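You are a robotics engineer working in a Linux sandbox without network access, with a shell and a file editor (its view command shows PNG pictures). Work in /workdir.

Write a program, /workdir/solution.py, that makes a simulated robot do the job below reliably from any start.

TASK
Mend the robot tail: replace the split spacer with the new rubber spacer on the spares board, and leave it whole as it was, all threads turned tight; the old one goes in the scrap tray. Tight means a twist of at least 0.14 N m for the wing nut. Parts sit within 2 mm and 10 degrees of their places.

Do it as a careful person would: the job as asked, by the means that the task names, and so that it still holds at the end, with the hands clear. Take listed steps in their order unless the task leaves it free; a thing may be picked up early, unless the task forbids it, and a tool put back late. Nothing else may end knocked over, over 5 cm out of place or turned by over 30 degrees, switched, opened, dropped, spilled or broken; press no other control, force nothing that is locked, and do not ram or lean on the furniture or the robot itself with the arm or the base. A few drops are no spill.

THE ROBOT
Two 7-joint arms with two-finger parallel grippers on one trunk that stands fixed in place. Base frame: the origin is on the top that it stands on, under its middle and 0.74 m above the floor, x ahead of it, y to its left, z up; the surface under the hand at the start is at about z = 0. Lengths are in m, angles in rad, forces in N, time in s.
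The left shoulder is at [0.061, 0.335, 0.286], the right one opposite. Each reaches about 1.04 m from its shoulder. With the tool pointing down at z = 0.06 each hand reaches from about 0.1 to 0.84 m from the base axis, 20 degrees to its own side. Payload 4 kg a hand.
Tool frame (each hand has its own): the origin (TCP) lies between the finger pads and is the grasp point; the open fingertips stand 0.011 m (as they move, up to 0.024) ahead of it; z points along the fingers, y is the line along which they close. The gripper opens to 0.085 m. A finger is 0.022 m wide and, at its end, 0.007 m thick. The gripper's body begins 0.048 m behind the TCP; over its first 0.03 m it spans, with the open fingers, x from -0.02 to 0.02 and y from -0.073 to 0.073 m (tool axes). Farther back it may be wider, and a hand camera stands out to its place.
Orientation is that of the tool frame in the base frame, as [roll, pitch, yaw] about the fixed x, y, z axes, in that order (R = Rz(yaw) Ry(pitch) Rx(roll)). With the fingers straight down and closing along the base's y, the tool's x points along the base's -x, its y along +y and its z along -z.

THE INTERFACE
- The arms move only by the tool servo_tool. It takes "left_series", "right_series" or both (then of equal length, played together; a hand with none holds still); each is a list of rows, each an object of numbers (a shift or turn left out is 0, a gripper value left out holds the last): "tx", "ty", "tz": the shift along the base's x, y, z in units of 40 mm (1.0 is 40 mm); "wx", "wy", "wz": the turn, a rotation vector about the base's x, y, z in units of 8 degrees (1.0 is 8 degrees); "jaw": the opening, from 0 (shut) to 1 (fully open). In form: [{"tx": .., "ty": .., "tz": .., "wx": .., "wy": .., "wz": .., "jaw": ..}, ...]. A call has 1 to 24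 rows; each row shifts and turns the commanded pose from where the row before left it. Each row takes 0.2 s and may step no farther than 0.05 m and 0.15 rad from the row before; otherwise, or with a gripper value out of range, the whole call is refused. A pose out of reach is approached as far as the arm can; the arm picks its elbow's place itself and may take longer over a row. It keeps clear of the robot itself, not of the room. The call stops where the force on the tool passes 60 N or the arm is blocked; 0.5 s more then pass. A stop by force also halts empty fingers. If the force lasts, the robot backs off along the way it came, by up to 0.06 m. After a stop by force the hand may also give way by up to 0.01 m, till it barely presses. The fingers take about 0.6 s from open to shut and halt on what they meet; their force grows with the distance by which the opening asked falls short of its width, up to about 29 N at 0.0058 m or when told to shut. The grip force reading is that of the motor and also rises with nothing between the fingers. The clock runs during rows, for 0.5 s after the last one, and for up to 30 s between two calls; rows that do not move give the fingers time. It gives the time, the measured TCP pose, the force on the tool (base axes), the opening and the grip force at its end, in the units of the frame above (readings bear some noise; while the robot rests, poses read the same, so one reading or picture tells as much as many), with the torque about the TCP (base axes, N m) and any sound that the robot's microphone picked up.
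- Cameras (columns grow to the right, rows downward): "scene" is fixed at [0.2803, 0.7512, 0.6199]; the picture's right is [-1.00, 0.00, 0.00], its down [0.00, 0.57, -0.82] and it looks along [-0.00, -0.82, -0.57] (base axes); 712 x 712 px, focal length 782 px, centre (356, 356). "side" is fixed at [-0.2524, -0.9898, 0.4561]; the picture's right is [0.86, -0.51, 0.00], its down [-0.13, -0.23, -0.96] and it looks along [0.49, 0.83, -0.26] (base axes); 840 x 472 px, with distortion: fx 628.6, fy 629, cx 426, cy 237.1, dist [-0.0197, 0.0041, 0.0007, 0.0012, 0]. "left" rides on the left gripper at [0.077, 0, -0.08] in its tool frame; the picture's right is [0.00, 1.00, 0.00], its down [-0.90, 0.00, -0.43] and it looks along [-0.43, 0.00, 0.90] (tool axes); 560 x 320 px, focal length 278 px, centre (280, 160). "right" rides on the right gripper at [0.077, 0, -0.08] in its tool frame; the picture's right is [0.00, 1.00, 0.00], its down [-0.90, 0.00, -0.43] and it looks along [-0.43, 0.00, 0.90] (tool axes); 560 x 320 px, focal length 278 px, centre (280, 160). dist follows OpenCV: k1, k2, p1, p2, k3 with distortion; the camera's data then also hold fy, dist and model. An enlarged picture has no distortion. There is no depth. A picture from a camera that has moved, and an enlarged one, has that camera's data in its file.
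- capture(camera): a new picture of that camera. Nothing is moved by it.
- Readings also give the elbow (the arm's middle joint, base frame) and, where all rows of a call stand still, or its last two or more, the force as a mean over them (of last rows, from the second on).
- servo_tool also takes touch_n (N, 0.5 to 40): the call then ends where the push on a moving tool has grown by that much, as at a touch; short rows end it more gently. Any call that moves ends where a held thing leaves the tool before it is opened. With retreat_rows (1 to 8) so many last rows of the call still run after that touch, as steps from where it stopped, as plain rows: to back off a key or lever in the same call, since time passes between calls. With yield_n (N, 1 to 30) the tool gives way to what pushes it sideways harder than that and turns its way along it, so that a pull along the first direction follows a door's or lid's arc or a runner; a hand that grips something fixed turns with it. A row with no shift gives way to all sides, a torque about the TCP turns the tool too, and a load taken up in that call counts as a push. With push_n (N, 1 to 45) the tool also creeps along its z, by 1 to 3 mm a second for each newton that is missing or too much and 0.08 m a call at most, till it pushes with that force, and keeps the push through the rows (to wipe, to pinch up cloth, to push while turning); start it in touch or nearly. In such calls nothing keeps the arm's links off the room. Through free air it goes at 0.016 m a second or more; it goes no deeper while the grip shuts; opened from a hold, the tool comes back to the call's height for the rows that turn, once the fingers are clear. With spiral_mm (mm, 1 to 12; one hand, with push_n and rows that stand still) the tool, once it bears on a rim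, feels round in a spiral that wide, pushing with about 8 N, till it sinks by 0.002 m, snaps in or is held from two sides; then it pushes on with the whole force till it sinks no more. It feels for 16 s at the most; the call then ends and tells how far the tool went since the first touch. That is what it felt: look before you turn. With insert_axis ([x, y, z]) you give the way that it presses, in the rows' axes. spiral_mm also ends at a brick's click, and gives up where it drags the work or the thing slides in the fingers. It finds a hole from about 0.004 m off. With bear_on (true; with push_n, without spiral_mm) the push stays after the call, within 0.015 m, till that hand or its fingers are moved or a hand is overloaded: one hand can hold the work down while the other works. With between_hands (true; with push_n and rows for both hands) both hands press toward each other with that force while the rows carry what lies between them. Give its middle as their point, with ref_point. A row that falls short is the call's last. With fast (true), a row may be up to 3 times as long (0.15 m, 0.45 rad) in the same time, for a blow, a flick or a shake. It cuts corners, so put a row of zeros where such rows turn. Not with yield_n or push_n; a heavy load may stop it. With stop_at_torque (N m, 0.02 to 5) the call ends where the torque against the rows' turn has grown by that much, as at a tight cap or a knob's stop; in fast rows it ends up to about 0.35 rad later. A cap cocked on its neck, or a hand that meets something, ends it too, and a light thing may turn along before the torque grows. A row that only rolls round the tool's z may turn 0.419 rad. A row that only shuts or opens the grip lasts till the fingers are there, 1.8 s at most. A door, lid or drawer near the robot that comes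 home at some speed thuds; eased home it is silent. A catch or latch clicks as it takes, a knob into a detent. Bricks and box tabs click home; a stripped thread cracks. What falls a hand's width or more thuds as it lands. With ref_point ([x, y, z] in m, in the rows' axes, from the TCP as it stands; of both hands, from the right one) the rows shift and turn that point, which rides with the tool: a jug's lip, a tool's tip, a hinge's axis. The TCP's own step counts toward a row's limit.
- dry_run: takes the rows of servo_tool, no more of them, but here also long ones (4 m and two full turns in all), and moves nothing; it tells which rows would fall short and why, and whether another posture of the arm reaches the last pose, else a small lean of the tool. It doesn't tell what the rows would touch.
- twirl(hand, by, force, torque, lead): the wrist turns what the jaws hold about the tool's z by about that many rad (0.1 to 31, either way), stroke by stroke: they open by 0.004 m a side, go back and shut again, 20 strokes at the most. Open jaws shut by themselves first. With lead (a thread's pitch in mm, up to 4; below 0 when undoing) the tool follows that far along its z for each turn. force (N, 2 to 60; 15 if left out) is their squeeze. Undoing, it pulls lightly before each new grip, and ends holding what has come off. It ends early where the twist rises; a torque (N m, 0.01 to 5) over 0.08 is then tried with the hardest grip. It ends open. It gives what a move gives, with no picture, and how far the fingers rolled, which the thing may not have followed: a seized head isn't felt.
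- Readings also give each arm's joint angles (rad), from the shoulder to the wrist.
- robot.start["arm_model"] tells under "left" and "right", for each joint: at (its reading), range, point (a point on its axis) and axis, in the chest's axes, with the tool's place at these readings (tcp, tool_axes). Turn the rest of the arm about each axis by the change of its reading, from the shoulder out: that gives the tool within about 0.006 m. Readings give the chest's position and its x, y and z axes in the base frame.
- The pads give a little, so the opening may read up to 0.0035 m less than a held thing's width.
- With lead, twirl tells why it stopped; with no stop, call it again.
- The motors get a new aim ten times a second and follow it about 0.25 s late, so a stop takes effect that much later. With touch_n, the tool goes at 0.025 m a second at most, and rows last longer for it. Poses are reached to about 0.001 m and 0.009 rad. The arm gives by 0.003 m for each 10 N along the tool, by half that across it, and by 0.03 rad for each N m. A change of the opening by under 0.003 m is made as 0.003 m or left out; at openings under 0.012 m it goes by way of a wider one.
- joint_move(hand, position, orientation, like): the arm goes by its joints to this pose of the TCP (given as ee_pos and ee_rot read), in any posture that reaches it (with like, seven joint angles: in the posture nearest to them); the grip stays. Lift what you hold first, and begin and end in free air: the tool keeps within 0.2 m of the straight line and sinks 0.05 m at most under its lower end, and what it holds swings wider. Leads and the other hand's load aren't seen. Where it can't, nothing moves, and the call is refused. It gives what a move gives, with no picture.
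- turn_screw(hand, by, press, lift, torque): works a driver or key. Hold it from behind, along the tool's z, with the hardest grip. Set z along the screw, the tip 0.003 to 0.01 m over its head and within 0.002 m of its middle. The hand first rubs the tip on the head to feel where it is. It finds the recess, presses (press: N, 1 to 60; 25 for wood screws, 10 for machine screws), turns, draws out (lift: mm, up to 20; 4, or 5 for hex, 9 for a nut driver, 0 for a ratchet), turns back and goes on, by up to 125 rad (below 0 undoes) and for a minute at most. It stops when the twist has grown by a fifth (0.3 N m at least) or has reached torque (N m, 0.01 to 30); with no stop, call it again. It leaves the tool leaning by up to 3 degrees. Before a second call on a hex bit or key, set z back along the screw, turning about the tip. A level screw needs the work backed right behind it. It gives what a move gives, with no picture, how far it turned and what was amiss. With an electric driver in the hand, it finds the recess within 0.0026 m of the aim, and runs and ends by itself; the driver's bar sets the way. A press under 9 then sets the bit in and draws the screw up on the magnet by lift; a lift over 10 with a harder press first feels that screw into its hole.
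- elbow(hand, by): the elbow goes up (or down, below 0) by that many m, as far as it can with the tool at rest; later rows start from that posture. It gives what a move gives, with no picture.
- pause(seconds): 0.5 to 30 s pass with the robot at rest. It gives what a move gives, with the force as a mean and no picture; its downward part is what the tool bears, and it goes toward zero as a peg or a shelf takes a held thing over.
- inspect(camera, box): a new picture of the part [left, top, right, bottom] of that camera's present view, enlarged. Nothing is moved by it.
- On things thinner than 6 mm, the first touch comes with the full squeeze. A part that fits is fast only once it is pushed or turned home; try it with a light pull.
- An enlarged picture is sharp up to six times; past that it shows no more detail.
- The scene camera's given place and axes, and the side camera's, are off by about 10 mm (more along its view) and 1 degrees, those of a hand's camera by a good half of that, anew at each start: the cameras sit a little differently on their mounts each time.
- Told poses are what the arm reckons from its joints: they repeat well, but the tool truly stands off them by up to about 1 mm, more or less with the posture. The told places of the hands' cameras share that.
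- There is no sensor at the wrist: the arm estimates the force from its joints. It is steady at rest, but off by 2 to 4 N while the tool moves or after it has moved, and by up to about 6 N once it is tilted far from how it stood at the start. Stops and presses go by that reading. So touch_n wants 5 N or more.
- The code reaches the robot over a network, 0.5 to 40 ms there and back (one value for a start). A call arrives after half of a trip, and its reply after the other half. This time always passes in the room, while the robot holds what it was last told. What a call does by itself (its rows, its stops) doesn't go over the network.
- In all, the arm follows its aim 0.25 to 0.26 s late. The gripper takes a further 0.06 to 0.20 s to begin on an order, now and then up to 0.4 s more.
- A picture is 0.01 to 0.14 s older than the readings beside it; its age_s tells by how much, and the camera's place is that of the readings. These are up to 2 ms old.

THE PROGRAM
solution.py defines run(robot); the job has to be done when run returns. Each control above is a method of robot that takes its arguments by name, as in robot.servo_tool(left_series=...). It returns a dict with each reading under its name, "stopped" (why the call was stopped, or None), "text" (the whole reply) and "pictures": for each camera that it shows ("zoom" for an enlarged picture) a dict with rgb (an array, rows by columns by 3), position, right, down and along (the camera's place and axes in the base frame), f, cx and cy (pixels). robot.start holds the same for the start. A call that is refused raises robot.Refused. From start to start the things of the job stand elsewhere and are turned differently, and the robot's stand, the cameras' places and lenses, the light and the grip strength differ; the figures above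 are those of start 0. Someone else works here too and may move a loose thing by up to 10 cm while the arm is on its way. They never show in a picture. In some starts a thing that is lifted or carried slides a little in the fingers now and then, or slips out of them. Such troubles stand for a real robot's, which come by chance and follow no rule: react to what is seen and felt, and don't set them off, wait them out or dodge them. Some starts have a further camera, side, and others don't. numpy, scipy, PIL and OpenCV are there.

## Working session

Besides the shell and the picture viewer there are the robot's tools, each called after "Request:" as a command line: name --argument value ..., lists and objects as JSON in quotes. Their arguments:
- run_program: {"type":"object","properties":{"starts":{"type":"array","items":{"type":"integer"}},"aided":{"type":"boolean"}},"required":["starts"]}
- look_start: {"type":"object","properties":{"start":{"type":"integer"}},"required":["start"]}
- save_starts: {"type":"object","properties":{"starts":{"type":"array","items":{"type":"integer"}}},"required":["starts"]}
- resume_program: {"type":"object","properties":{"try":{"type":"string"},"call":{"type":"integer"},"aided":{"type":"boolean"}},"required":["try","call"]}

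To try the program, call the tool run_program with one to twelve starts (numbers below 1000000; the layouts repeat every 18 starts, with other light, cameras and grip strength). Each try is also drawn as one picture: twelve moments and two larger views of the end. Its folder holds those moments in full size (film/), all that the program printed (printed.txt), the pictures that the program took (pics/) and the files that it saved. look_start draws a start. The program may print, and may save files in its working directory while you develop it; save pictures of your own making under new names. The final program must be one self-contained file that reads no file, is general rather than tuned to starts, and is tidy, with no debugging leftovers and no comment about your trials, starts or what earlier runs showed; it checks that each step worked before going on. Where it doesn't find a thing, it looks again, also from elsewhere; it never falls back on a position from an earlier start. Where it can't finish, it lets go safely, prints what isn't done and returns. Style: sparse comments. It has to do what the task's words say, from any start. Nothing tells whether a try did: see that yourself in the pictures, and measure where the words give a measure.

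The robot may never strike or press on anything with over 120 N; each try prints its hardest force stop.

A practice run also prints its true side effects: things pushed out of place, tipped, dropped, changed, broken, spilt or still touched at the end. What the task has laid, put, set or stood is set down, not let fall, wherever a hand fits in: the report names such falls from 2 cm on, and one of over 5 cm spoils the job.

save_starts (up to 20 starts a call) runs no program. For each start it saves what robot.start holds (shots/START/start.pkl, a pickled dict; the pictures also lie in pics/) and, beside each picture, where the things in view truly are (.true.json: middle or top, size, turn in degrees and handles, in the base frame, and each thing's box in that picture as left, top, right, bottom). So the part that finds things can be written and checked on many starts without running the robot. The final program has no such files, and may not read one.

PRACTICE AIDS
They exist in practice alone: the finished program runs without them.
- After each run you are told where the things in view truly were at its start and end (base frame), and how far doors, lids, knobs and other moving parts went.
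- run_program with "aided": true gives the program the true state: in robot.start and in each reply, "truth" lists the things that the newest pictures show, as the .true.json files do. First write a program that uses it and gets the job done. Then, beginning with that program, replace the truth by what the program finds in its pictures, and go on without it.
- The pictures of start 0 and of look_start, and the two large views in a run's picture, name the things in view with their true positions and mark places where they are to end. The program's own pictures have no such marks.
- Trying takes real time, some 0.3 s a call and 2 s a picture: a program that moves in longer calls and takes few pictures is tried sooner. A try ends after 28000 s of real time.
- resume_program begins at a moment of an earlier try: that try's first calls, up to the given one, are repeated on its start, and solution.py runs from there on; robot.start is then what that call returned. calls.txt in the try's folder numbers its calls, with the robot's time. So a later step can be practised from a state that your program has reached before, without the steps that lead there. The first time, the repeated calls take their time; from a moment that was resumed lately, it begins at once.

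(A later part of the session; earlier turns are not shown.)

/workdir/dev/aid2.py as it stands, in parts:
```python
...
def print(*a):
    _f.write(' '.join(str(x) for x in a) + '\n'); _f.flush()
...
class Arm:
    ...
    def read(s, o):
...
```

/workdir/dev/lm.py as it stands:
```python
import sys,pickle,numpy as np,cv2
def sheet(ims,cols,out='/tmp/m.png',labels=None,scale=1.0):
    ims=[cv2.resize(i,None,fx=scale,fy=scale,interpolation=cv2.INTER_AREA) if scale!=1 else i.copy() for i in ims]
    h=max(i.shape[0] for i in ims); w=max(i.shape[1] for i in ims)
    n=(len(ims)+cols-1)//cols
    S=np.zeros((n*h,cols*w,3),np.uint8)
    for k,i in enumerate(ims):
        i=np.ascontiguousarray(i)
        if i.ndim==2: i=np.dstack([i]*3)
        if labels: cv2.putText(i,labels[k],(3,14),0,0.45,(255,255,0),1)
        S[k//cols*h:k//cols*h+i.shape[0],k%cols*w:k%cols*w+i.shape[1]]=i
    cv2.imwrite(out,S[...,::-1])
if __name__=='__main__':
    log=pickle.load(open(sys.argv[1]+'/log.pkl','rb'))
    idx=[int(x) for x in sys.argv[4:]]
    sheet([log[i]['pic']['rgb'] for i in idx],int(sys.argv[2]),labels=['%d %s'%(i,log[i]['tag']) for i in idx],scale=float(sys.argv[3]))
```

```bash
cd /workdir; cat > dev/vis.py <<'E'
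import cv2
import numpy as np
from scipy.optimize import least_squares
from scipy.spatial.transform import Rotation

PI = np.pi
MM = 0.001
X, Y, Z = np.eye(3)


def pose(p=(0, 0, 0), R=np.eye(3)):
    T = np.eye(4)
    T[:3, :3], T[:3, 3] = R, p
    return T


def rot(v):
    return Rotation.from_rotvec(v).as_matrix()


def rotvec(R):
    return Rotation.from_matrix(R).as_rotvec()


def apply(T, P):
    return np.asarray(P) @ T[:3, :3].T + T[:3, 3]


def nudged(T, d):
    """T shifted by d[:3] and turned by d[3:], both in its own axes."""
    return T @ pose(d[:3], rot(d[3:]))


def upright(xy, z=0.0, yaw=0.0):
    return pose([xy[0], xy[1], z], rot(Z * yaw))


def yaw_of(T):
    return np.arctan2(T[1, 0], T[0, 0])


def wrap(a, period=2 * PI):
    return (a + period / 2) % period - period / 2


inv = np.linalg.inv
norm = np.linalg.norm


# ---------------------------------------------------------------- shapes (drawn in mm)

def line(a, b, step):
    a, b = np.array(a, float), np.array(b, float)
    n = max(1, int(round(norm(b - a) / step)))
    P = a + np.outer((np.arange(n) + 0.5) / n, b - a)
    return np.c_[P, np.tile((b - a) / norm(b - a), (n, 1))]


def ring(r, z, step):
    a = np.linspace(0, 2 * PI, max(12, int(2 * PI * r / step)), endpoint=False)
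    return np.c_[r * np.cos(a), r * np.sin(a), z + 0 * a, -np.sin(a), np.cos(a), 0 * a]


def path(corners, z, step, closed=True):
    c = [(x, y, z) for x, y in corners]
    return np.vstack([line(a, b, step) for a, b in zip(c, c[1:] + c[:closed])])


def square(h):
    return [(h, h), (-h, h), (-h, -h), (h, -h)]


def turned(profile):
    r, z = np.transpose(profile)
    return lambda P: np.hypot(P[..., 0], P[..., 1]) < np.interp(P[..., 2], z, r, -1, -1)


def box(low, high):
    return lambda P: ((P > low) & (P < high)).all(-1)


class Shape:
    """A solid about its z axis: marked edges, round flanks that give outlines, and what blocks the sight."""

    def __init__(self, marks, flanks, solid, step=1.0):
        self.marks, self.flanks, self.solid, self.step = np.vstack(marks), flanks, solid, step
        self.middle = np.array([0, 0, (self.marks[:, 2].min() + self.marks[:, 2].max()) / 2 * MM])
        self.radius = norm(self.marks[:, :3] * MM - self.middle, axis=1).max()

    def edges(self, eye):
        eye = eye / MM
        E = [self.marks]
        for (r0, z0), (r1, z1) in self.flanks:
            c = (r0 + (eye[2] - z0) * (r1 - r0) / (z1 - z0)) / max(np.hypot(*eye[:2]), 1e-6)
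            if abs(c) < 1:
                for a in np.arctan2(eye[1], eye[0]) + np.arccos(c) * np.array([-1, 1]):
                    d = np.array([np.cos(a), np.sin(a), 0])
                    E.append(line(d * r0 + Z * z0, d * r1 + Z * z1, self.step))
        E = np.vstack(E)
        return E[:, :3] * MM, E[:, 3:]

    def hides(self, P, eye):
        ray = (eye - P) / norm(eye - P, axis=1, keepdims=True)
        return self.solid(P[:, None] / MM + ray[:, None] * np.geomspace(0.4, 130, 48)[:, None]).any(1)


def segment_shape(r):
    fin = [(np.sqrt(r * r - 16), 4), (r + 13, 1.5), (r + 13, -1.5), (np.sqrt(r * r - 16), -4)]
    rims = np.vstack([ring(r, 16, 1.2), ring(r, 0, 2)])
    rims = rims[(rims[:, 0] < 0) | (abs(rims[:, 1]) > 4)]
    disc, hole = turned([(r, 0), (r, 16)]), box((-4.4, -4.4, -1), (4.4, 4.4, 17))
    blade = lambda P: box((0, -4, 0), (r + 13, 4, 16))(P) & (abs(P[..., 1]) < 1.5 + (r + 13 - P[..., 0]) * 2.5 / 13.5)
    return Shape([rims, path(fin, 16, 0.8, False), path(fin, 0, 2, False), path(square(4.3), 16, 0.7), path(square(4.3), 0, 0.7)],
                 [((r, 0), (r, 16))], lambda P: (disc(P) | blade(P)) & ~hole(P))


def spacer_shape():
    outer = [(15.3, 0), (16.5, 1.2), (16.5, 8.8), (15.3, 10)]
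    inner = [(7.2, -0.01), (6, 1.2), (6, 8.8), (7.2, 10.01)]
    return Shape([ring(r, z, 1.2) for r, z in outer + inner], [outer[1:3]], lambda P: turned(outer)(P) & ~turned(inner)(P))


def tip_shape():
    profile = [(9, 0), (9, 17), (2.5, 34)]
    return Shape([ring(9, 0, 0.7), ring(9, 17, 2), ring(2.5, 34, 0.4)], [profile[:2], profile[1:]], turned(profile), 0.7)


def nut_shape():
    hub = [(7, 0), (7, 8), (6, 9)]
    bore = [(3.1, -1), (3.1, 8.4), (3.7, 9.01)]
    wings = lambda P: box((4.5, -1.6, 3), (16.9, 1.6, 14.8))(abs(P) * [1, 1, 0] + P * Z)
    marks = [ring(7, 0, 1.5), ring(7, 8, 0.8), ring(6, 9, 0.7), ring(3.7, 9, 0.4)]
    for s in (-1, 1):
        marks.append(path([(5 * s, 1.6), (16.8 * s, 1.6), (16.8 * s, -1.6), (5 * s, -1.6)], 14.5, 0.7))
        marks.append(path([(7 * s, 1.6), (16.8 * s, 1.6), (16.8 * s, -1.6), (7 * s, -1.6)], 3.3, 1.5, False))
        marks += [line((16.8 * s, y, 3.3), (16.8 * s, y, 14.5), 1.5) for y in (-1.6, 1.6)]
    return Shape(marks, [hub[:2]], lambda P: turned(hub)(P) & ~turned(bore)(P) | wings(P))


def rod_shape():
    thread = [(3, 147), (3, 175.5), (1.8, 177)]
    bar = box((-4, -4, 20), (4, 4, 144))
    return Shape([ring(1.8, 177, 0.25), ring(3, 175.5, 0.5), ring(3, 147, 5)], [thread[:2]], lambda P: turned(thread)(P) | bar(P), 0.7)


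def plate_shape():
    sides = [line(rot(Z * a) @ (52, -46, z), rot(Z * a) @ (52, 46, z), 3) for a in np.arange(4) * PI / 2 for z in (0, 6)]
    column = turned([(31, 0), (31, 45), (20, 120), (16, 147)])
    return Shape(sides, [], lambda P: box((-52, -52, 0), (52, 52, 6))(P) | column(P))


# ---------------------------------------------------------------- pictures

CAMERA = pose([0.0768, 0, -0.08], np.array([[0, -0.903, -0.4296], [1, 0, 0], [0, -0.4296, 0.903]]))


class View:
    """One picture of the hand camera, with the hand's pose and the camera's mount."""

    def __init__(self, picture, tcp, mount, width):
        axes = np.array([picture[k] for k in ('right', 'down', 'along')], float).T
        self.hand = pose(tcp, rot(rotvec(axes @ CAMERA[:3, :3].T)))
        self.rgb = np.asarray(picture['rgb'], np.float32)
        self.f, self.centre = picture['f'], np.array([picture['cx'], picture['cy']]) - 0.5
        self.size = np.array(self.rgb.shape[1::-1])
        self.width, self.slopes = width, {}
        self.set_mount(mount)

    def set_mount(self, mount):
        self.camera = self.hand @ mount
        self.eye = self.camera[:3, 3]

    def project(self, P):
        C = (P - self.eye) @ self.camera[:3, :3]
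        return self.centre + self.f * C[..., :2] / np.maximum(C[..., 2:], 1e-3)

    def ground(self, uv, z):
        ray = np.concatenate([(uv - self.centre) / self.f, np.ones_like(uv[..., :1], float)], -1) @ self.camera[:3, :3].T
        return self.eye + ray * (z - self.eye[2]) / np.minimum(ray[..., 2:], -1e-3)

    def inside(self, uv, margin=2):
        return ((uv > margin) & (uv < self.size - 1 - margin)).all(-1)

    def sample(self, image, uv):
        return cv2.remap(image, np.float32(uv).reshape(-1, uv.shape[-2], 2), None, cv2.INTER_LINEAR).reshape(uv.shape[:-1] + (-1,))

    def contrast(self, uv, n, blur):
        """How sharply the colour changes at these pixels along n rather than across it."""
        if blur not in self.slopes:
            r, g, b = np.log(cv2.GaussianBlur(self.rgb, (0, 0), blur) + 25).transpose(2, 0, 1)
            gy, gx = np.gradient(np.dstack([(r + g + b) / 3, 0.8 * (r - b), g - (r + b) / 2]) * blur * 2.5, axis=(0, 1))
            self.slopes[blur] = np.dstack([(gx * gx).sum(2), (gx * gy).sum(2), (gy * gy).sum(2)]).astype(np.float32)
        J = self.sample(self.slopes[blur], uv)
        along = J[..., 0] * n[..., 0] ** 2 + 2 * J[..., 1] * n[..., 0] * n[..., 1] + J[..., 2] * n[..., 1] ** 2
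        return np.sqrt(np.maximum(along, 0)) - np.sqrt(np.maximum(J[..., 0] + J[..., 2] - along, 0))

    def behind_fingers(self, P):
        tool = inv(self.hand)
        P, eye = apply(tool, P), apply(tool, self.eye)
        S = P[:, None] + (eye - P)[:, None] * np.linspace(0.01, 0.8, 40)[:, None]
        tips = reach_of(self.width)
        return ((abs(S[..., 0]) < 0.0115) & (abs(S[..., 1]) > self.width / 2) & (S[..., 2] < tips)
                & (abs(S[..., 1]) < self.width / 2 + 0.007 + 0.6 * (tips - S[..., 2]))).any(1)

    def outline(self, shape, T, others=()):
        """The shape's edge points that this picture should show: in its own frame, as pixels, and their normals."""
        eye = apply(inv(T), self.eye)
        P, along = shape.edges(eye)
        W = apply(T, P)
        uv = self.project(W)
        keep = self.inside(uv) & ~shape.hides(P, eye) & ~self.behind_fingers(W)
        for other, place in others:
            keep &= ~other.hides(apply(inv(place), W), apply(inv(place), self.eye))
        d = (self.project(apply(T, P + along * 1e-4)) - uv)[keep]
        return P[keep], uv[keep], d[:, ::-1] * [1, -1] / (norm(d, axis=1, keepdims=True) + 1e-9)

    def colour(self, P):
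        uv = self.project(P)
        return self.sample(self.rgb, uv[self.inside(uv)][None])[0] if self.inside(uv).any() else np.zeros((0, 3))


def reach_of(width):
    """How far the fingertips stand ahead of the TCP."""
    return np.interp(width, [0.017, 0.033, 0.038, 0.05, 0.085], [0.024, 0.023, 0.0225, 0.0208, 0.011])


def strength(c):
    c = np.maximum(c, 0)
    return c * c / (c * c + 0.05 ** 2)


def slide(view, shape, T, span, others=()):
    """The best level shift of T within span, and its score."""
    P, uv, n = view.outline(shape, T, others)
    if len(P) < 20:
        return 0.0, T
    middle = apply(T, shape.middle)
    reach = min(span * view.f / norm(middle - view.eye), 90)
    stride = max(2.0, reach / 16)
    steps = np.arange(-int(reach / stride), int(reach / stride) + 1) * stride
    shifts = np.stack(np.meshgrid(steps, steps), -1).reshape(-1, 2)
    few = np.linspace(0, len(P) - 1, min(len(P), 110)).astype(int)
    scores = strength(view.contrast(uv[few] + shifts[:, None], n[few], 2.0 if stride < 3.5 else 3.0)).mean(1)
    shift = view.ground(view.project(middle) + shifts[scores.argmax()], middle[2]) - middle
    return scores.max(), pose(shift) @ T


def matches(view, shape, T, reach, others=()):
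    """For each edge point, the nearest strong edge of the picture along its normal."""
    P, uv, n = view.outline(shape, T, others)
    if len(P) == 0:
        return P, uv, n, np.zeros(0), np.zeros(0)
    s = np.arange(-reach, reach + 0.1, 0.5)
    c = view.contrast(uv[:, None] + s[:, None] * n[:, None], n[:, None], 1.0)
    peak = np.zeros(c.shape, bool)
    peak[:, 1:-1] = (c[:, 1:-1] >= c[:, :-2]) & (c[:, 1:-1] > c[:, 2:])
    worth = np.sqrt(np.maximum(c, 0)) * peak * np.exp(-(s / reach) ** 2 * 1.5)
    k, rows = np.clip(worth.argmax(1), 1, len(s) - 2), np.arange(len(P))
    a, b, d = c[rows, k - 1], c[rows, k], c[rows, k + 1]
    off = s[k] + np.clip(0.25 * (a - d) / (a - 2 * b + d - 1e-9), -0.5, 0.5)
    return P, uv + off[:, None] * n, n, strength(b) * peak[rows, k], off


def misfit(view, T, found, scale):
    P, uv, n, weight, _ = found
    e = ((view.project(apply(T, P)) - uv) * n).sum(1) / scale
    return np.sqrt(weight) * np.sign(e) * np.sqrt(np.log1p(e * e))


def refine(view, shape, T, sigma, others=(), prior=None):
    """Fit the pose to the picture's edges; sigma tells how far each of its six values may stray from the prior."""
    sigma = np.array(sigma, float)
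    prior = T if prior is None else prior
    D = inv(prior) @ T
    x = np.r_[D[:3, 3], rotvec(D[:3, :3])] / sigma
    for reach, scale in ((7, 3), (4, 1.5), (3, 1), (2.5, 0.7)):
        found = matches(view, shape, nudged(prior, x * sigma), reach, others)
        if len(found[0]) < 20:
            return 0.0, T
        x = least_squares(lambda x: np.r_[0.5 * misfit(view, nudged(prior, x * sigma), found, scale), x], x, max_nfev=12).x
    T = nudged(prior, x * sigma)
    _, _, _, weight, off = matches(view, shape, T, 2.5, others)
    return float((weight * np.exp(-(off / 1.2) ** 2)).mean()) if len(off) >= 20 else 0.0, T


def locate(view, shape, guesses, span, sigma, others=(), keep=3):
    """The best fit near any of the guessed poses: (score, pose)."""
    starts = sorted((slide(view, shape, T, span, others) for T in guesses), key=lambda s: -s[0])
    return max((refine(view, shape, T, sigma, others) for _, T in starts[:keep]), key=lambda s: s[0])
E
cat > dev/t1.py <<'E'
import pickle,sys,time
sys.path.insert(0,'dev')
from vis import *
from lm import sheet
np.set_printoptions(suppress=True,linewidth=200,precision=2)
def draw(v,items,s=1):
    im=np.clip(v.rgb,0,255).astype(np.uint8).copy()
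    if s!=1: im=cv2.resize(im,None,fx=s,fy=s,interpolation=cv2.INTER_CUBIC)
    for it in items:
        P,uv,n=v.outline(*it)
        for u in uv:
            x,y=np.round((u+.5)*s-.5).astype(int); im[y:y+1+(s>1),x:x+1+(s>1)]=(0,255,0)
    return im
TIP,NUT,SP,S5,S4,ROD,PL=tip_shape(),nut_shape(),spacer_shape(),segment_shape(16),segment_shape(19),rod_shape(),plate_shape()
def calib(run):
    log=pickle.load(open(run+'/log.pkl','rb'))
    st=[t for t in log[3]['truth'] if t['name']=='tail stand'][0]; c=np.array(st['centre'][:2]); phi=np.radians(st['yaw'])
    V=[];ims=[]
    for l in log:
        if l['tag'] not in('cal','tail'): continue
        v=View(l['pic'],l['p'],CAMERA,l['w'])
        t=time.time()
        if l['tag']=='cal':
            s,T=locate(v,TIP,[upright(c,.167)],.012,[.01,.01,.005,.01,.01,1e-4]); sh=TIP
        else:
            s,T=locate(v,PL,[upright(c,0,phi)],.012,[.01,.01,.005,.01,.01,.03]); sh=PL
        #print(l['tag'],round(s,2),(T[:3,3]-np.r_[c,0])*1000,round(time.time()-t,2))
        V.append((v,sh,matches(v,sh,T,2.5))); ims.append(draw(v,[(sh,T)]))
    sig=np.r_[[.005]*3,[.01]*3,.01,.01,.03,.003,.003]
    def res(x,sc):
        d=x*sig; r=[x]
        for v,sh,m in V:
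            v.set_mount(nudged(CAMERA,d[:6]))
            T=upright(c+d[6:8],0,phi+d[8])
            r.append(0.3*misfit(v,T@pose([0,0,.167]) if sh is TIP else T@pose([d[9],d[10],0]),m,sc))
        return np.concatenate(r)
    x=np.zeros(11)
    for sc in (20,5,2): x=least_squares(res,x,args=(sc,)).x
    d=x*sig; print(run,d*1000)
    for v,sh,m in V:
        v.set_mount(nudged(CAMERA,d[:6]))
        T0=upright(c+d[6:8],.167 if sh is TIP else 0,phi+d[8])
        s,T=refine(v,sh,T0,[.01,.01,1e-5,1e-5,1e-5,1e-4 if sh is TIP else .03])
        s2,T2=refine(v,sh,T0,[.01,.01,.01,1e-5,1e-5,1e-4 if sh is TIP else .03])
        print('tip' if sh is TIP else 'plate',round(s,2),(T[:3,3]-T0[:3,3])*1000,round(s2,2),(T2[:3,3]-T0[:3,3])*1000)
    return log,nudged(CAMERA,d[:6]),c+d[6:8],phi+d[8],ims
if __name__=='__main__':
    for r in (2,11,4): log,M,c,phi,ims=calib('runs/010_start%d'%r)
    sheet(ims,3)
E
time python3 dev/t1.py
```

```text
runs/010_start2 [  1.36 -10.2   -1.25   1.48  -1.37   0.21   0.17   0.85  66.8   -1.02   1.52]
tip 0.03 [ 0. -0.  0.] 0.03 [ 0. -0.  0.]
plate 0.11 [-0.  0.  0.] 0.11 [-0.  0.  0.]
tip 0.04 [ 0. -0.  0.] 0.04 [ 0. -0.  0.]
tip 0.03 [-0. -0.  0.] 0.03 [ 0. -0. -0.]
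tip 0.13 [-0. -0.  0.] 0.13 [-0. -0. -0.]
plate 0.11 [-0.  0. -0.] 0.11 [-0.  0. -0.]
tip 0.06 [-0. -0.  0.] 0.06 [-0. -0. -0.]
plate 0.08 [-0.  0.  0.] 0.08 [-0.  0.  0.]
tip 0.07 [-0. -0.  0.] 0.07 [-0. -0.  0.]
plate 0.02 [-0. -0.  0.] 0.02 [-0. -0.  0.]
tip 0.09 [-0. -0.  0.] 0.09 [-0. -0.  0.]
plate 0.05 [-0. -0.  0.] 0.05 [-0. -0.  0.]
runs/010_start11 [ 5.89 -1.87 -2.45 -5.61  3.91 -1.13  0.19  0.05 87.17  0.48 -0.44]
tip 0.02 [-0. -0.  0.] 0.02 [-0. -0. -0.]
plate 0.04 [-0.  0. -0.] 0.04 [-0.  0. -0.]
tip 0.07 [0. 0. 0.] 0.07 [ 0.  0. -0.]
tip 0.06 [-0.  0.  0.] 0.06 [-0.  0. -0.]
tip 0.04 [-0. -0.  0.] 0.04 [-0. -0. -0.]
plate 0.05 [0. 0. 0.] 0.05 [0. 0. 0.]
tip 0.04 [-0.  0.  0.] 0.04 [-0.  0.  0.]
plate 0.12 [0. 0. 0.] 0.12 [0. 0. 0.]
tip 0.04 [-0. -0.  0.] 0.04 [-0. -0.  0.]
plate 0.14 [ 0.  0. -0.] 0.14 [ 0.  0. -0.]
tip 0.04 [-0.  0.  0.] 0.04 [-0.  0.  0.]
plate 0.06 [ 0.  0. -0.] 0.06 [ 0.  0. -0.]
runs/010_start4 [ -0.34  -7.96   5.94   4.35   7.53   6.9   -0.76   3.44 -10.62   0.01   3.9 ]
tip 0.06 [ 0. -0.  0.] 0.06 [ 0. -0.  0.]
plate 0.28 [-0.  0. -0.] 0.28 [-0.  0. -0.]
tip 0.05 [-0. -0.  0.] 0.05 [-0. -0.  0.]
tip 0.07 [-0. -0.  0.] 0.07 [-0. -0. -0.]
tip 0.06 [0. 0. 0.] 0.06 [0. 0. 0.]
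plate 0.28 [-0. -0. -0.] 0.28 [-0. -0. -0.]
tip 0.06 [0. 0. 0.] 0.06 [0. 0. 0.]
plate 0.69 [ 0. -0.  0.] 0.69 [ 0. -0.  0.]
tip 0.03 [0. 0. 0.] 0.03 [ 0.  0. -0.]
plate 0.22 [ 0. -0. -0.] 0.22 [ 0. -0. -0.]
tip 0.03 [0. 0. 0.] 0.03 [ 0.  0. -0.]
plate 0.21 [-0. -0.  0.] 0.21 [-0. -0.  0.]
real	0m8.800s
user	0m13.371s
sys	0m0.472s
```

View /tmp/m.png

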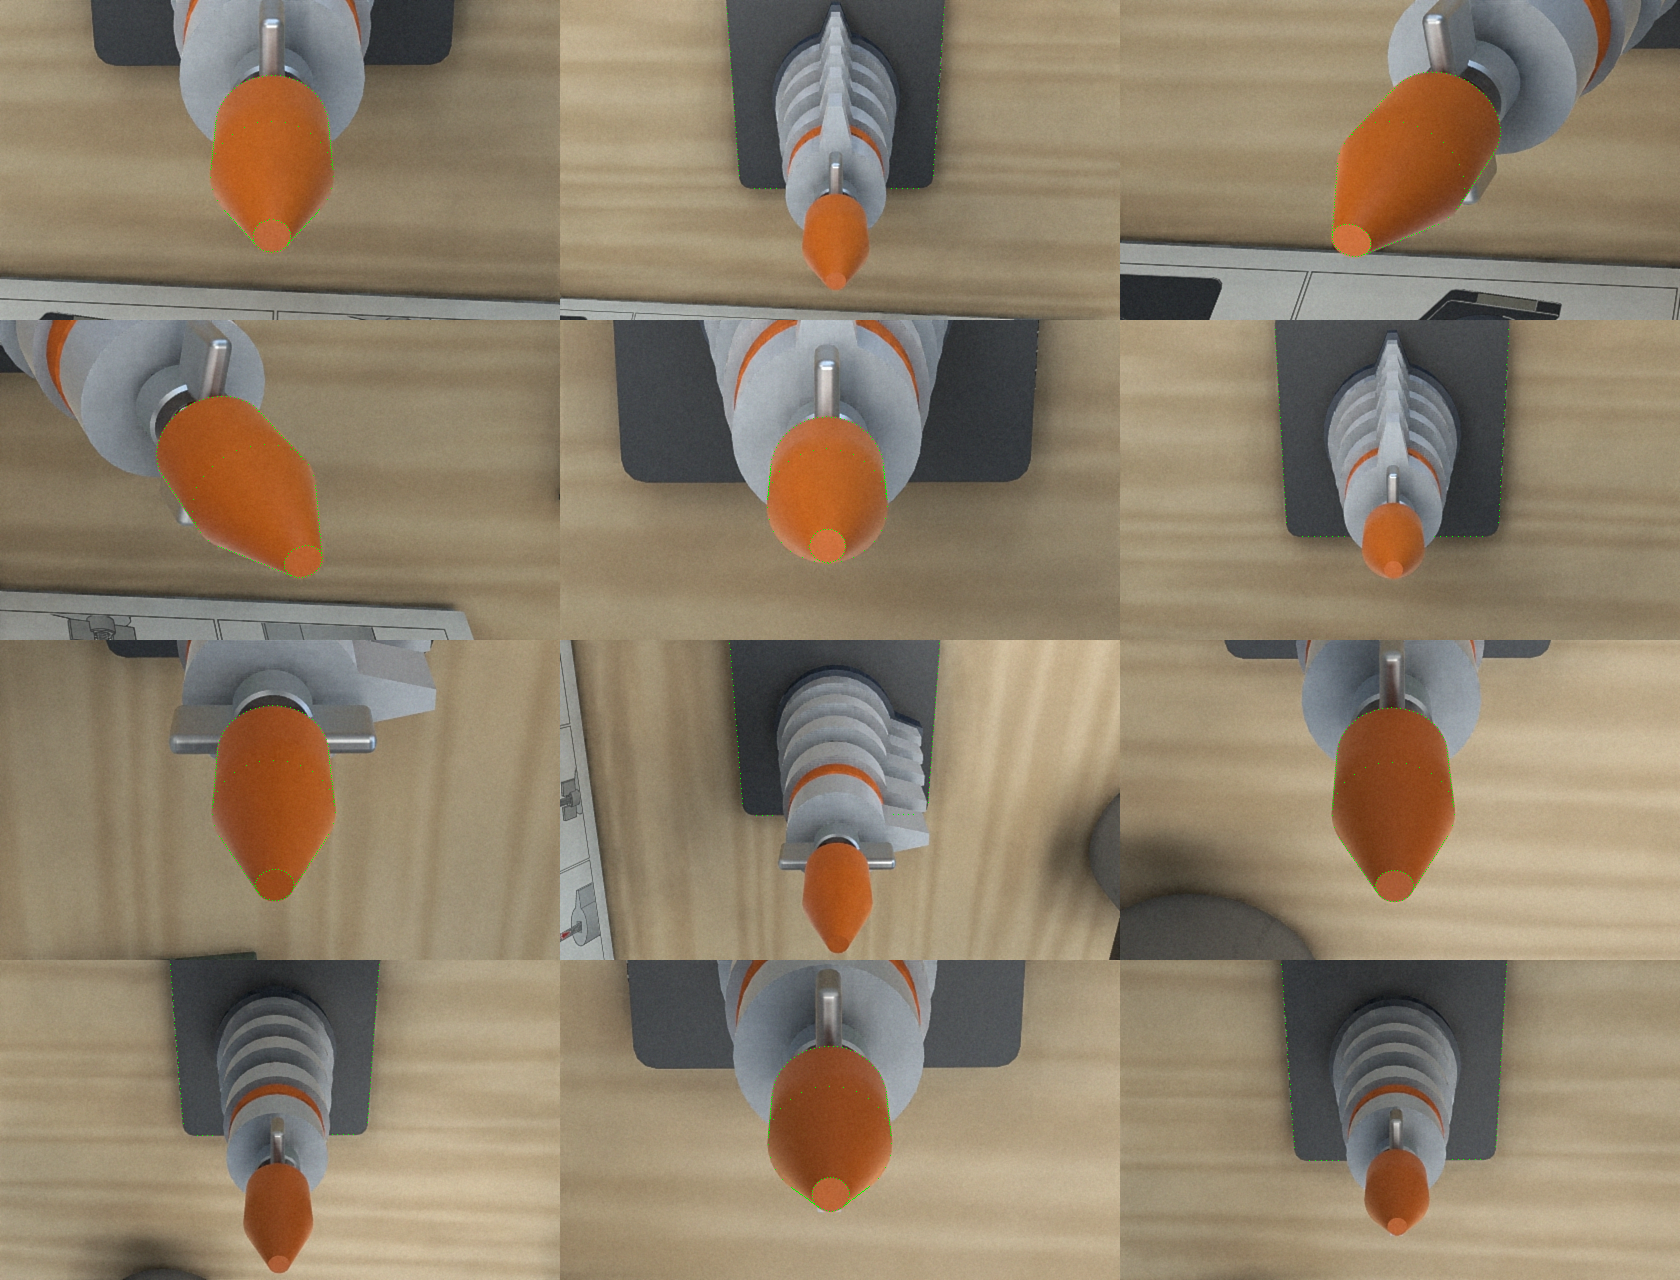

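```bash
cd /workdir; python3 - <<'E'
s=open('dev/vis.py').read()
s=s.replace("from scipy.optimize import least_squares\n","")
a=s.index('def misfit'); b=s.index('def refine')
s=s[:a]+'''def misfit(view, T, found):
    P, uv, n = found[:3]
    return ((view.project(apply(T, P)) - uv) * n).sum(1)


def solve(errors, x, weight, scales):
    """Robust Gauss-Newton on pixel errors, with a unit prior on x."""
    for scale in scales:
        e = errors(x)
        J = np.array([errors(x + d) - e for d in np.eye(len(x)) * 1e-3]).T * 1e3
        w = 0.25 * weight / (scale ** 2 + e ** 2)
        x = x - np.linalg.solve(J.T @ (J * w[:, None]) + np.eye(len(x)), J.T @ (w * e) + x)
    return x


'''+s[b:]
s=s.replace("x = least_squares(lambda x: np.r_[0.5 * misfit(view, nudged(prior, x * sigma), found, scale), x], x, max_nfev=12).x","x = solve(lambda x: misfit(view, nudged(prior, x * sigma), found), x, found[3], [scale] * 3)")
open('dev/vis.py','w').write(s)
s=open('dev/t1.py').read()
a=s.index('    def res(x,sc)'); b=s.index('    d=x*sig; print')
s=s[:a]+'''    def res(x):
        d=x*sig; r=[]
        for v,sh,m in V:
            v.set_mount(nudged(CAMERA,d[:6]))
            T=upright(c+d[6:8],0,phi+d[8])
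            r.append(misfit(v,T@pose([0,0,.167]) if sh is TIP else T@pose([d[9],d[10],0]),m))
        return np.concatenate(r)
    x=solve(res,np.zeros(11),0.3*np.concatenate([m[3] for _,_,m in V]),[100,30,10,5,3,2,2,2])
'''+s[b:]
s=s.replace("upright(c,.167)","upright(c,.167,phi)").replace("#print(l['tag']","print(l['tag']")
open('dev/t1.py','w').write(s)
E
time python3 dev/t1.py
```

```text
cal 0.73 [  5.07  -1.24 172.1 ] 0.05
tail 0.82 [ 6.    0.17 14.38] 0.04
cal 0.73 [  4.78  -2.31 171.51] 0.04
cal 0.72 [  5.17  -0.5  172.56] 0.04
cal 0.82 [  5.4   -0.62 171.06] 0.04
tail 0.86 [ 6.24  0.75 14.34] 0.04
cal 0.76 [  2.39   4.54 172.11] 0.04
tail 0.89 [ 1.35  4.67 14.92] 0.04
cal 0.78 [ -3.25   2.18 173.73] 0.04
tail 0.49 [-4.53  2.18 10.15] 0.04
cal 0.78 [ -4.02   2.   172.84] 0.04
tail 0.77 [-4.48  1.12 14.49] 0.04
runs/010_start2 [ 2.46 -4.6   4.45  8.64 -4.34 -6.26  0.36  0.41 -9.25 -0.61  0.25]
tip 0.59 [ 0.19  0.01 -0.  ] 0.73 [ 1.   -0.   -1.41]
plate 0.31 [0.59 1.01 0.  ] 0.83 [0.62 0.37 7.69]
tip 0.51 [ 0.   -0.01 -0.  ] 0.73 [ 1.08 -0.99 -1.67]
tip 0.57 [ 0.06  0.01 -0.  ] 0.72 [ 0.85  0.74 -1.32]
tip 0.7 [-0.32  0.09 -0.  ] 0.82 [ 0.61  0.08 -2.45]
plate 0.37 [ 1.35 -0.04  0.  ] 0.86 [0.16 0.41 7.66]
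tip 0.58 [ 0.1 -0.3 -0. ] 0.76 [ 0.13  0.65 -1.31]
plate 0.34 [-1.2  -0.26  0.  ] 0.88 [ 0.21 -0.49  8.24]
tip 0.76 [-0.16 -0.11 -0.  ] 0.76 [-0.3  -0.11 -0.2 ]
plate 0.43 [0.45 0.75 0.  ] 0.76 [ 0.61 -0.04  8.01]
tip 0.73 [-0.03  0.09 -0.  ] 0.77 [-0.46  0.12 -0.94]
plate 0.32 [ 0.43 -0.47  0.  ] 0.78 [0.48 0.28 8.01]
cal 0.66 [ -0.28   2.32 172.26] 0.04
tail 0.78 [ 7.91  1.76 13.16] 0.04
cal 0.78 [  0.08   1.69 171.65] 0.05
cal 0.78 [  0.49   3.14 170.94] 0.05
cal 0.81 [ -0.6    2.24 171.47] 0.05
tail 0.77 [ 5.45  1.9  12.95] 0.04
cal 0.78 [ -2.28   0.03 172.17] 0.05
tail 0.79 [-1.58  4.83 13.41] 0.05
cal 0.85 [  0.02  -2.37 171.74] 0.05
tail 0.75 [-2.36 -1.79 13.32] 0.05
cal 0.84 [  0.69  -2.09 171.54] 0.06
tail 0.72 [-6.35 -1.23 13.37] 0.05
runs/010_start11 [-2.89 -2.95  5.39 -6.15  3.41 -0.88  0.14  0.05 -2.9  -0.33 -0.22]
tip 0.64 [ 0.04 -0.04 -0.  ] 0.65 [ 0.3  -0.03 -0.54]
plate 0.37 [ 2.28 -0.58  0.  ] 0.86 [-0.28  0.41  7.75]
tip 0.67 [ 0.08 -0.07 -0.  ] 0.78 [ 0.68 -0.64 -1.09]
tip 0.61 [-0.02 -0.08 -0.  ] 0.75 [ 0.79  0.74 -1.36]
tip 0.73 [ 0.01  0.08 -0.  ] 0.79 [ 0.49  0.1  -1.49]
plate 0.56 [ 2.13 -0.36 -0.  ] 0.94 [-0.28  0.63  7.71]
tip 0.7 [-0.07 -0.02 -0.  ] 0.77 [-0.09  0.55 -0.8 ]
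plate 0.53 [ 1.26  2.85 -0.  ] 0.94 [-0.2  -0.63  8.  ]
tip 0.78 [-0.11 -0.03 -0.  ] 0.83 [-0.49 -0.05 -0.6 ]
plate 0.52 [-2.39  1.26 -0.  ] 0.85 [ 1.03 -0.18  7.96]
tip 0.79 [ 0.15  0.08 -0.  ] 0.83 [-0.22  0.07 -0.82]
plate 0.34 [-2.84  0.08  0.  ] 0.86 [ 1.13 -0.04  7.99]
cal 0.71 [  4.59  -1.74 168.5 ] 0.04
tail 0.87 [ 4.57 -3.06 10.27] 0.04
cal 0.74 [  4.43  -2.63 169.04] 0.05
cal 0.72 [  5.58  -0.94 167.55] 0.05
cal 0.82 [  5.14  -2.74 168.23] 0.04
tail 0.86 [ 5.4  -4.14  9.95] 0.04
cal 0.77 [  1.05   4.88 168.35] 0.05
tail 0.87 [ 1.76  4.93 10.57] 0.04
cal 0.86 [ -5.47   1.12 168.3 ] 0.05
tail 0.88 [-6.1   2.14 10.26] 0.05
cal 0.85 [ -5.97   1.6  167.88] 0.05
tail 0.85 [-6.7   2.46 10.47] 0.05
runs/010_start4 [-0.48 -3.68  0.59  8.29 11.08 -2.14 -0.27 -0.27  1.19 -0.17  0.25]
tip 0.67 [-0.17  0.17 -0.  ] 0.71 [ 0.23  0.16 -0.78]
plate 0.55 [ 1.98 -0.89 -0.  ] 0.87 [-1.1   0.34  7.62]
tip 0.66 [ 0.16 -0.12 -0.  ] 0.71 [ 0.62 -0.56 -0.85]
tip 0.56 [ 0.15  0.03 -0.  ] 0.69 [ 0.93  0.79 -1.39]
tip 0.78 [-0.2 -0.1 -0. ] 0.83 [ 0.22 -0.1  -1.28]
plate 0.56 [ 1.42 -0.98 -0.  ] 0.85 [-0.97 -0.02  7.48]
tip 0.62 [ 0.02  0.1  -0.  ] 0.73 [-0.    0.75 -1.01]
plate 0.51 [ 0.54  2.72 -0.  ] 0.88 [-0.83 -0.68  7.85]
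tip 0.64 [ 0.2   0.06 -0.  ] 0.85 [-1.    0.02 -1.57]
plate 0.49 [-3.6   0.84 -0.  ] 0.88 [-0.16 -0.45  7.54]
tip 0.68 [ 0.03 -0.05 -0.  ] 0.83 [-1.06 -0.08 -2.23]
plate 0.45 [-3.22  0.37 -0.  ] 0.85 [-0.27 -0.68  7.87]
real	0m3.128s
user	0m3.014s
sys	0m0.289s
```

```bash
cd /workdir; sed -i 's/for z in (0, 6)\]/for z in (0, 14)]/; s/box((-52, -52, 0), (52, 52, 6))/box((-52, -52, 0), (52, 52, 14))/' dev/vis.py
cat > dev/t2.py <<'E'
import sys; sys.path.insert(0,'dev')
import t1,io,contextlib
from t1 import *
from scipy.optimize import minimize
def sc(v,sh,T,others=()):
    _,_,_,w,off=matches(v,sh,T,2.5,others); return (w*np.exp(-(off/0.9)**2)).mean()
data=[]
for r in (2,11,4):
    with contextlib.redirect_stdout(io.StringIO()): log,M,c,phi,ims=calib('runs/010_start%d'%r)
    data+=[(View(l['pic'],l['p'],M,l['w']),c,phi) for l in log if l['tag']=='cal']
def tip(p):
    profile=[(p[0],0),(p[1],p[2]),(p[3],34)]
    return Shape([ring(p[0],0,0.7),ring(p[3],34,0.4)],[profile[:2],profile[1:]],turned(profile),0.7)
p=np.array([9,9,17.5,2.5])
for it in range(2):
    sh=tip(p)
    Ts=[refine(v,sh,upright(c,.167,phi),[.01,.01,1e-5,1e-5,1e-5,1e-4])[1] for v,c,phi in data]
    r=minimize(lambda p:-np.mean([sc(d[0],tip(p),T) for d,T in zip(data,Ts)]),p,method='Nelder-Mead',options=dict(initial_simplex=p+np.r_[np.zeros((1,4)),np.diag([.1,.1,1,.1])],maxfev=80)); p=r.x; print(p,r.fun)
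sh=tip(p)
for v,c,phi in data:
    s,T=refine(v,sh,upright(c,.167,phi),[.01,.01,.01,1e-5,1e-5,1e-4]); print(round(s,2),(T[:3,3]-np.r_[c,.167])*1000)
E
python3 dev/t1.py | grep -A12 runs | grep -v "^cal\|^tail"; time python3 dev/t2.py
```

```text
runs/010_start2 [ 2.53 -4.77  4.41  7.63 -4.76 -6.25  0.35  0.4  -5.3  -0.4   0.3 ]
tip 0.59 [ 0.2   0.02 -0.  ] 0.73 [ 1.03  0.   -1.45]
plate 0.75 [ 0.76  0.3  -0.  ] 0.76 [ 0.84  0.29 -0.27]
tip 0.52 [ 0.   -0.04 -0.  ] 0.73 [ 1.07 -1.   -1.65]
tip 0.57 [ 0.07  0.04 -0.  ] 0.72 [ 0.86  0.76 -1.31]
tip 0.67 [-0.26  0.07 -0.  ] 0.8 [ 0.76  0.05 -2.68]
plate 0.79 [ 0.39  0.32 -0.  ] 0.79 [ 0.49  0.3  -0.38]
tip 0.58 [ 0.09 -0.31 -0.  ] 0.76 [ 0.13  0.65 -1.31]
plate 0.81 [ 0.38 -0.03  0.  ] 0.82 [ 0.37 -0.07  0.05]
tip 0.76 [-0.14 -0.11 -0.  ] 0.76 [-0.3  -0.11 -0.22]
plate 0.69 [0.46 0.03 0.  ] 0.69 [0.49 0.03 0.1 ]
tip 0.72 [-0.06  0.11 -0.  ] 0.77 [-0.52  0.14 -1.01]
plate 0.7 [ 0.24  0.39 -0.  ] 0.7 [ 0.23  0.39 -0.02]
--
runs/010_start11 [-2.75 -3.05  5.32 -6.72  2.57 -0.85  0.12  0.03 -2.27 -0.23 -0.08]
tip 0.64 [ 0.05 -0.02 -0.  ] 0.65 [ 0.3  -0.02 -0.53]
plate 0.86 [-0.26  0.3  -0.  ] 0.86 [-0.19  0.3  -0.19]
tip 0.68 [ 0.09 -0.1  -0.  ] 0.78 [ 0.66 -0.64 -1.04]
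tip 0.61 [-0.01 -0.04 -0.  ] 0.76 [ 0.8   0.77 -1.36]
tip 0.73 [ 0.06  0.04 -0.  ] 0.79 [ 0.55  0.05 -1.53]
plate 0.93 [-0.21  0.45 -0.  ] 0.93 [-0.16  0.45 -0.16]
tip 0.7 [-0.08 -0.01 -0.  ] 0.77 [-0.1   0.54 -0.78]
plate 0.94 [-0.08 -0.51  0.  ] 0.94 [-0.08 -0.55  0.1 ]
tip 0.79 [-0.08 -0.04 -0.  ] 0.83 [-0.45 -0.05 -0.58]
plate 0.83 [ 0.92 -0.05  0.  ] 0.84 [ 0.95 -0.05  0.05]
tip 0.8 [ 0.15  0.12 -0.  ] 0.83 [-0.2   0.11 -0.79]
plate 0.84 [1.01 0.13 0.  ] 0.84 [1.05 0.13 0.07]
--
runs/010_start4 [-0.31 -3.97  0.5   6.59 10.11 -2.13 -0.28 -0.28 -2.17  0.65  0.19]
tip 0.66 [-0.16  0.19 -0.  ] 0.71 [ 0.28  0.18 -0.85]
plate 0.87 [-0.92  0.22 -0.  ] 0.87 [-0.82  0.21 -0.25]
tip 0.66 [ 0.17 -0.16 -0.  ] 0.72 [ 0.65 -0.62 -0.88]
tip 0.57 [ 0.15  0.08 -0.  ] 0.7 [ 0.97  0.84 -1.41]
tip 0.77 [-0.06 -0.15 -0.  ] 0.83 [ 0.42 -0.15 -1.44]
plate 0.85 [-0.67 -0.2  -0.  ] 0.85 [-0.54 -0.22 -0.4 ]
tip 0.63 [ 0.01  0.08 -0.  ] 0.74 [-0.02  0.77 -1.05]
plate 0.86 [-0.7  -0.38 -0.  ] 0.86 [-0.7  -0.36 -0.05]
tip 0.65 [ 0.26  0.05 -0.  ] 0.85 [-0.96  0.02 -1.57]
plate 0.88 [-0.24 -0.28 -0.  ] 0.88 [-0.4  -0.3  -0.35]
tip 0.67 [ 0.   -0.01 -0.  ] 0.82 [-1.12 -0.04 -2.29]
plate 0.85 [-0.58 -0.47  0.  ] 0.85 [-0.56 -0.47  0.05]
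[ 8.9   8.95 17.23  2.48] -0.6964174987125791
[ 8.87  8.95 17.15  2.47] -0.7264158467343604
0.77 [ 0.46  0.02 -0.49]
0.75 [ 0.56 -0.54 -0.84]
0.75 [ 0.3   0.28 -0.44]
0.85 [ 0.06  0.06 -0.76]
0.79 [ 0.1   0.08 -0.57]
0.8 [ 0.23 -0.14  0.47]
0.81 [0.11 0.13 0.29]
0.71 [-0.27 -0.03  0.46]
0.84 [ 0.11 -0.15 -0.15]
0.82 [ 0.2   0.2  -0.41]
0.87 [-0.11  0.03  0.29]
0.81 [-0.09  0.02 -0.08]
0.89 [ 0.1  -0.03  0.18]
0.88 [0.42 0.13 0.53]
0.74 [-0.33  0.19  0.21]
0.77 [ 0.11 -0.15 -0.  ]
0.75 [ 0.38  0.33 -0.48]
0.89 [-0.28 -0.15  0.44]
0.79 [-0.01  0.21 -0.29]
0.88 [-0.38  0.03 -0.82]
0.87 [-0.44 -0.02 -0.92]
real	0m7.683s
user	0m7.544s
sys	0m0.298s
```

```bash
cd /workdir; python3 - <<'E'
s=open('dev/vis.py').read()
s=s.replace("""            r, g, b = np.log(cv2.GaussianBlur(self.rgb, (0, 0), blur) + 25).transpose(2, 0, 1)
            gy, gx = np.gradient(np.dstack([(r + g + b) / 3, 0.8 * (r - b), g - (r + b) / 2]) * blur * 2.5, axis=(0, 1))
""","""            r, g, b = cv2.GaussianBlur(self.rgb, (0, 0), blur).transpose(2, 0, 1)
            level = cv2.GaussianBlur(self.rgb.mean(2), (0, 0), 6)[..., None] + 25
            gy, gx = np.gradient(np.dstack([(r + g + b) / 3, 0.8 * (r - b), g - (r + b) / 2]), axis=(0, 1)) / level * blur * 2.5
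""")
open('dev/vis.py','w').write(s)
E
python3 dev/t1.py | grep runs; time python3 dev/t2.py | tr '\n' ' '
cat > dev/t3.py <<'E'
import sys; sys.path.insert(0,'dev')
import t1,io,contextlib
from t1 import *
ims=[]
ZT={'nut':.149,'seg5':.131,'spacer':.121,'seg4':.105,'old':.096,'tip':.167}
SH={'nut':NUT,'seg5':S5,'spacer':SP,'seg4':S4,'old':SP,'tip':TIP,'new':SP}
for r in (11,2,4):
    with contextlib.redirect_stdout(io.StringIO()): log,M,c,phi,_=calib('runs/010_start%d'%r)
    ims=[]
    for l in log[14:49]:
        t=l['tag'].split()
        if len(t)<2 or t[0] not in('see','held','laid') : continue
        v=View(l['pic'],l['p'],M,l['w']); sh=SH[t[1]]; items=[]
        if t[0]=='laid':
            hy=yaw_of(v.hand)
            s,T=locate(v,sh,[upright(l['p'],0,hy+a) for a in np.arange(0,2*PI,PI/2)],.01,[.01,.01,.003,1e-4,1e-4,.2])
            print(l['tag'],round(s,2),(T[:3,3]-np.r_[l['p'][:2],0])*1000,round(np.degrees(wrap(yaw_of(T)-hy,PI/2)),1)); items=[(sh,T)]
        if t[0]=='see' and t[1] in ZT:
            s,T=locate(v,sh,[upright(c,ZT[t[1]],phi)],.005,[.01,.01,.003,1e-4,1e-4,.2],[(ROD,upright(c,0,phi))])
            o='%s %.2f %s %.1f'%(l['tag'],s,(T[:3,3]-np.r_[c,ZT[t[1]]])*1000,np.degrees(wrap(yaw_of(T)-phi))); items=[(sh,T,[(ROD,upright(c,0,phi))])]
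            if t[1]!='tip':
                s,T2=locate(v,ROD,[upright(c,0,phi)],.004,[.01,.01,1e-5,1e-5,1e-5,1e-4],[(sh,T)]); o+='  rod %.2f %s'%(s,(T2[:2,3]-c)*1000); items.append((ROD,T2,[(sh,T)]))
            print(o)
        if t[0]=='held' and t[1] not in('old','new'):
            s,T=locate(v,sh,[upright(l['p'],.19,phi+a) for a in np.arange(0,2*PI,PI/2)],.005,[.01,.01,.003,.03,.03,.2])
            o='%s %.2f %s tilt %s'%(l['tag'],s,(T[:3,3]-np.r_[l['p'][:2],.19])*1000,np.degrees(T[:2,2])); items=[(sh,T)]
            s,T2=locate(v,ROD,[upright(c,0,phi)],.004,[.01,.01,1e-5,1e-5,1e-5,1e-4],[(sh,T)]); o+='  rod %.2f %s'%(s,(T2[:2,3]-c)*1000); items.append((ROD,T2,[(sh,T)]))
            print(o)
        if items: ims.append(draw(v,items))
    print()
sheet(ims[3:15],3)
E
python3 dev/t3.py
```

```text
runs/010_start2 [ 2.49 -4.66  4.52  8.42 -4.54 -6.21  0.38  0.4  -4.66 -0.37  0.23]
runs/010_start11 [-2.77 -3.08  5.43 -6.76  2.67 -1.03  0.11  0.03 -2.06 -0.22 -0.05]
runs/010_start4 [-0.34 -4.01  0.62  6.56 10.26 -2.28 -0.29 -0.29 -1.71  0.65  0.19]
[ 8.92  8.99 16.96  2.49] -0.7454174784993655 [ 8.9   9.   16.89  2.48] -0.7735102064248631 0.82 [ 0.49  0.01 -0.56] 0.78 [ 0.56 -0.57 -0.92] 0.78 [ 0.3   0.28 -0.48] 0.85 [-0.06  0.07 -0.66] 0.83 [ 0.07  0.08 -0.48] 0.87 [ 0.12 -0.11  0.27] 0.89 [0.09 0.12 0.31] 0.8 [-0.13 -0.03  0.23] 0.87 [ 0.2  -0.21 -0.26] 0.82 [ 0.22  0.19 -0.39] 0.88 [-0.11  0.03  0.41] 0.83 [-0.09 -0.01  0.02] 0.9 [-0.01 -0.04  0.04] 0.91 [0.36 0.13 0.46] 0.81 [-0.26  0.18  0.1 ] 0.82 [ 0.17 -0.16 -0.08] 0.84 [ 0.32  0.25 -0.37] 0.9 [-0.33 -0.15  0.67] 0.81 [-0.    0.25 -0.28] 0.88 [-0.34  0.03 -0.78] 0.87 [-0.4  -0.02 -0.77] see tip 0.82 [ 0.02  0.51 -0.69] -0.0
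held tip 0.81 [ 0.06  0.91 -0.93] tilt [0.21 1.06]  rod 0.52 [0.09 2.27]
laid tip 0.81 [ 0.13  0.35 -0.13] 1.1
see nut 0.44 [-0.1   0.03  0.44] -0.1  rod 0.64 [-0.27 -0.  ]
held nut 0.35 [-0.33 -0.37  0.8 ] tilt [-2.89  0.01]  rod 0.49 [ 0.23 -0.49]
laid nut 0.54 [-0.37  0.18 -0.25] 0.8
see seg5 0.65 [ 0.02 -0.53  0.83] 1.7  rod 0.61 [-0.02 -0.24]
held seg5 0.62 [-0.15  0.14  0.47] tilt [ 0.21 -0.03]  rod 0.26 [-2.03 -5.59]
laid seg5 0.66 [ 0.27 -0.26  0.61] -2.3
see spacer 0.68 [-0.07 -0.4   0.41] -0.0  rod 0.60 [-0.16 -0.3 ]
held spacer 0.71 [0.05 0.07 1.72] tilt [-0.59  0.09]  rod 0.81 [ 0.06 -0.08]
laid spacer 0.71 [-0.36  0.08  0.2 ] -0.0
see seg4 0.57 [-0.08 -0.48  1.34] -0.1  rod 0.62 [-0.03 -0.23]
held seg4 0.64 [0.08 0.07 0.68] tilt [0.39 0.02]  rod 0.28 [-1.19 -7.47]
laid seg4 0.68 [ 0.38 -0.32  0.42] 1.4
see old 0.67 [ 0.25 -0.2  -0.  ] -0.0  rod 0.79 [0.13 0.04]

see tip 0.79 [ 0.61  0.73 -1.5 ] -0.1
held tip 0.71 [ 1.05  1.51 -1.44] tilt [-0.12  0.59]  rod 0.46 [-0.12 -0.38]
laid tip 0.81 [ 0.44  0.39 -0.42] 2.1
see nut 0.44 [-0.33  0.06 -0.01] 0.4  rod 0.50 [-0.25 -0.  ]
held nut 0.32 [ 0.98 -0.29  0.57] tilt [-2.06  0.23]  rod 0.63 [ 0.5 -0.5]
laid nut 0.51 [0.65 0.26 0.58] -0.2
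see seg5 0.66 [-0.14 -0.31  1.  ] 0.8  rod 0.46 [0.13 0.15]
held seg5 0.64 [0.26 0.5  0.65] tilt [-0.63  0.25]  rod 0.36 [-1.11 -4.21]
laid seg5 0.71 [0.19 0.19 0.69] 1.0
see spacer 0.70 [ 0.25 -0.27  0.43] -0.0  rod 0.56 [ 0.33 -0.3 ]
held spacer 0.72 [0.47 0.24 0.89] tilt [-0.86  0.44]  rod 0.64 [0.52 0.26]
laid spacer 0.67 [0.89 0.65 0.36] -0.0
see seg4 0.64 [-0.21 -0.56  1.08] 1.1  rod 0.67 [ 0.45 -0.09]
held seg4 0.64 [-0.08 -0.35  1.43] tilt [ 0.56 -0.28]  rod 0.28 [ -3.54 -11.44]
laid seg4 0.67 [ 0.47 -0.71  0.54] 1.2
see old 0.68 [ 0.05 -0.26 -0.32] 0.0  rod 0.76 [0.37 0.06]

see tip 0.85 [-0.86  0.06 -1.84] -0.0
held tip 0.82 [-0.93 -0.19 -1.41] tilt [0.05 0.03]  rod 0.35 [1.36 0.68]
laid tip 0.81 [-0.91 -0.59 -1.7 ] -0.0
see nut 0.49 [ 0.16 -0.    0.37] 0.1  rod 0.60 [ 0.09 -0.03]
held nut 0.46 [ 0.49 -0.11  0.7 ] tilt [-2.37  0.12]  rod 0.62 [0.43 0.1 ]
laid nut 0.5 [-0.37 -1.06  0.73] -1.8
see seg5 0.71 [ 0.05 -0.13  0.71] 1.7  rod 0.67 [ 0.02 -0.05]
held seg5 0.73 [-0.9   0.01  1.81] tilt [0.29 0.38]  rod 0.47 [ 2.42 -0.08]
laid seg5 0.7 [-0.32 -0.23  0.72] -1.9
see spacer 0.68 [-0.28 -0.3   0.38] -0.0  rod 0.60 [ 0.04 -0.24]
held spacer 0.70 [-0.68 -0.14  0.67] tilt [0.23 0.72]  rod 0.60 [ 2.12 -0.2 ]
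laid spacer 0.76 [-0.77 -0.73  0.25] -0.0
see seg4 0.73 [-0.57 -0.03  0.93] 1.3  rod 0.76 [-0.46 -0.19]
held seg4 0.72 [-0.8  -0.01  1.53] tilt [-0.82  0.03]  rod 0.43 [2.21 0.24]
laid seg4 0.7 [-0.45 -0.13  0.39] 0.2
see old 0.67 [-0.53  0.08 -0.05] -0.0  rod 0.72 [-0.48 -0.12]

real	0m8.062s
user	0m7.986s
sys	0m0.260s
```

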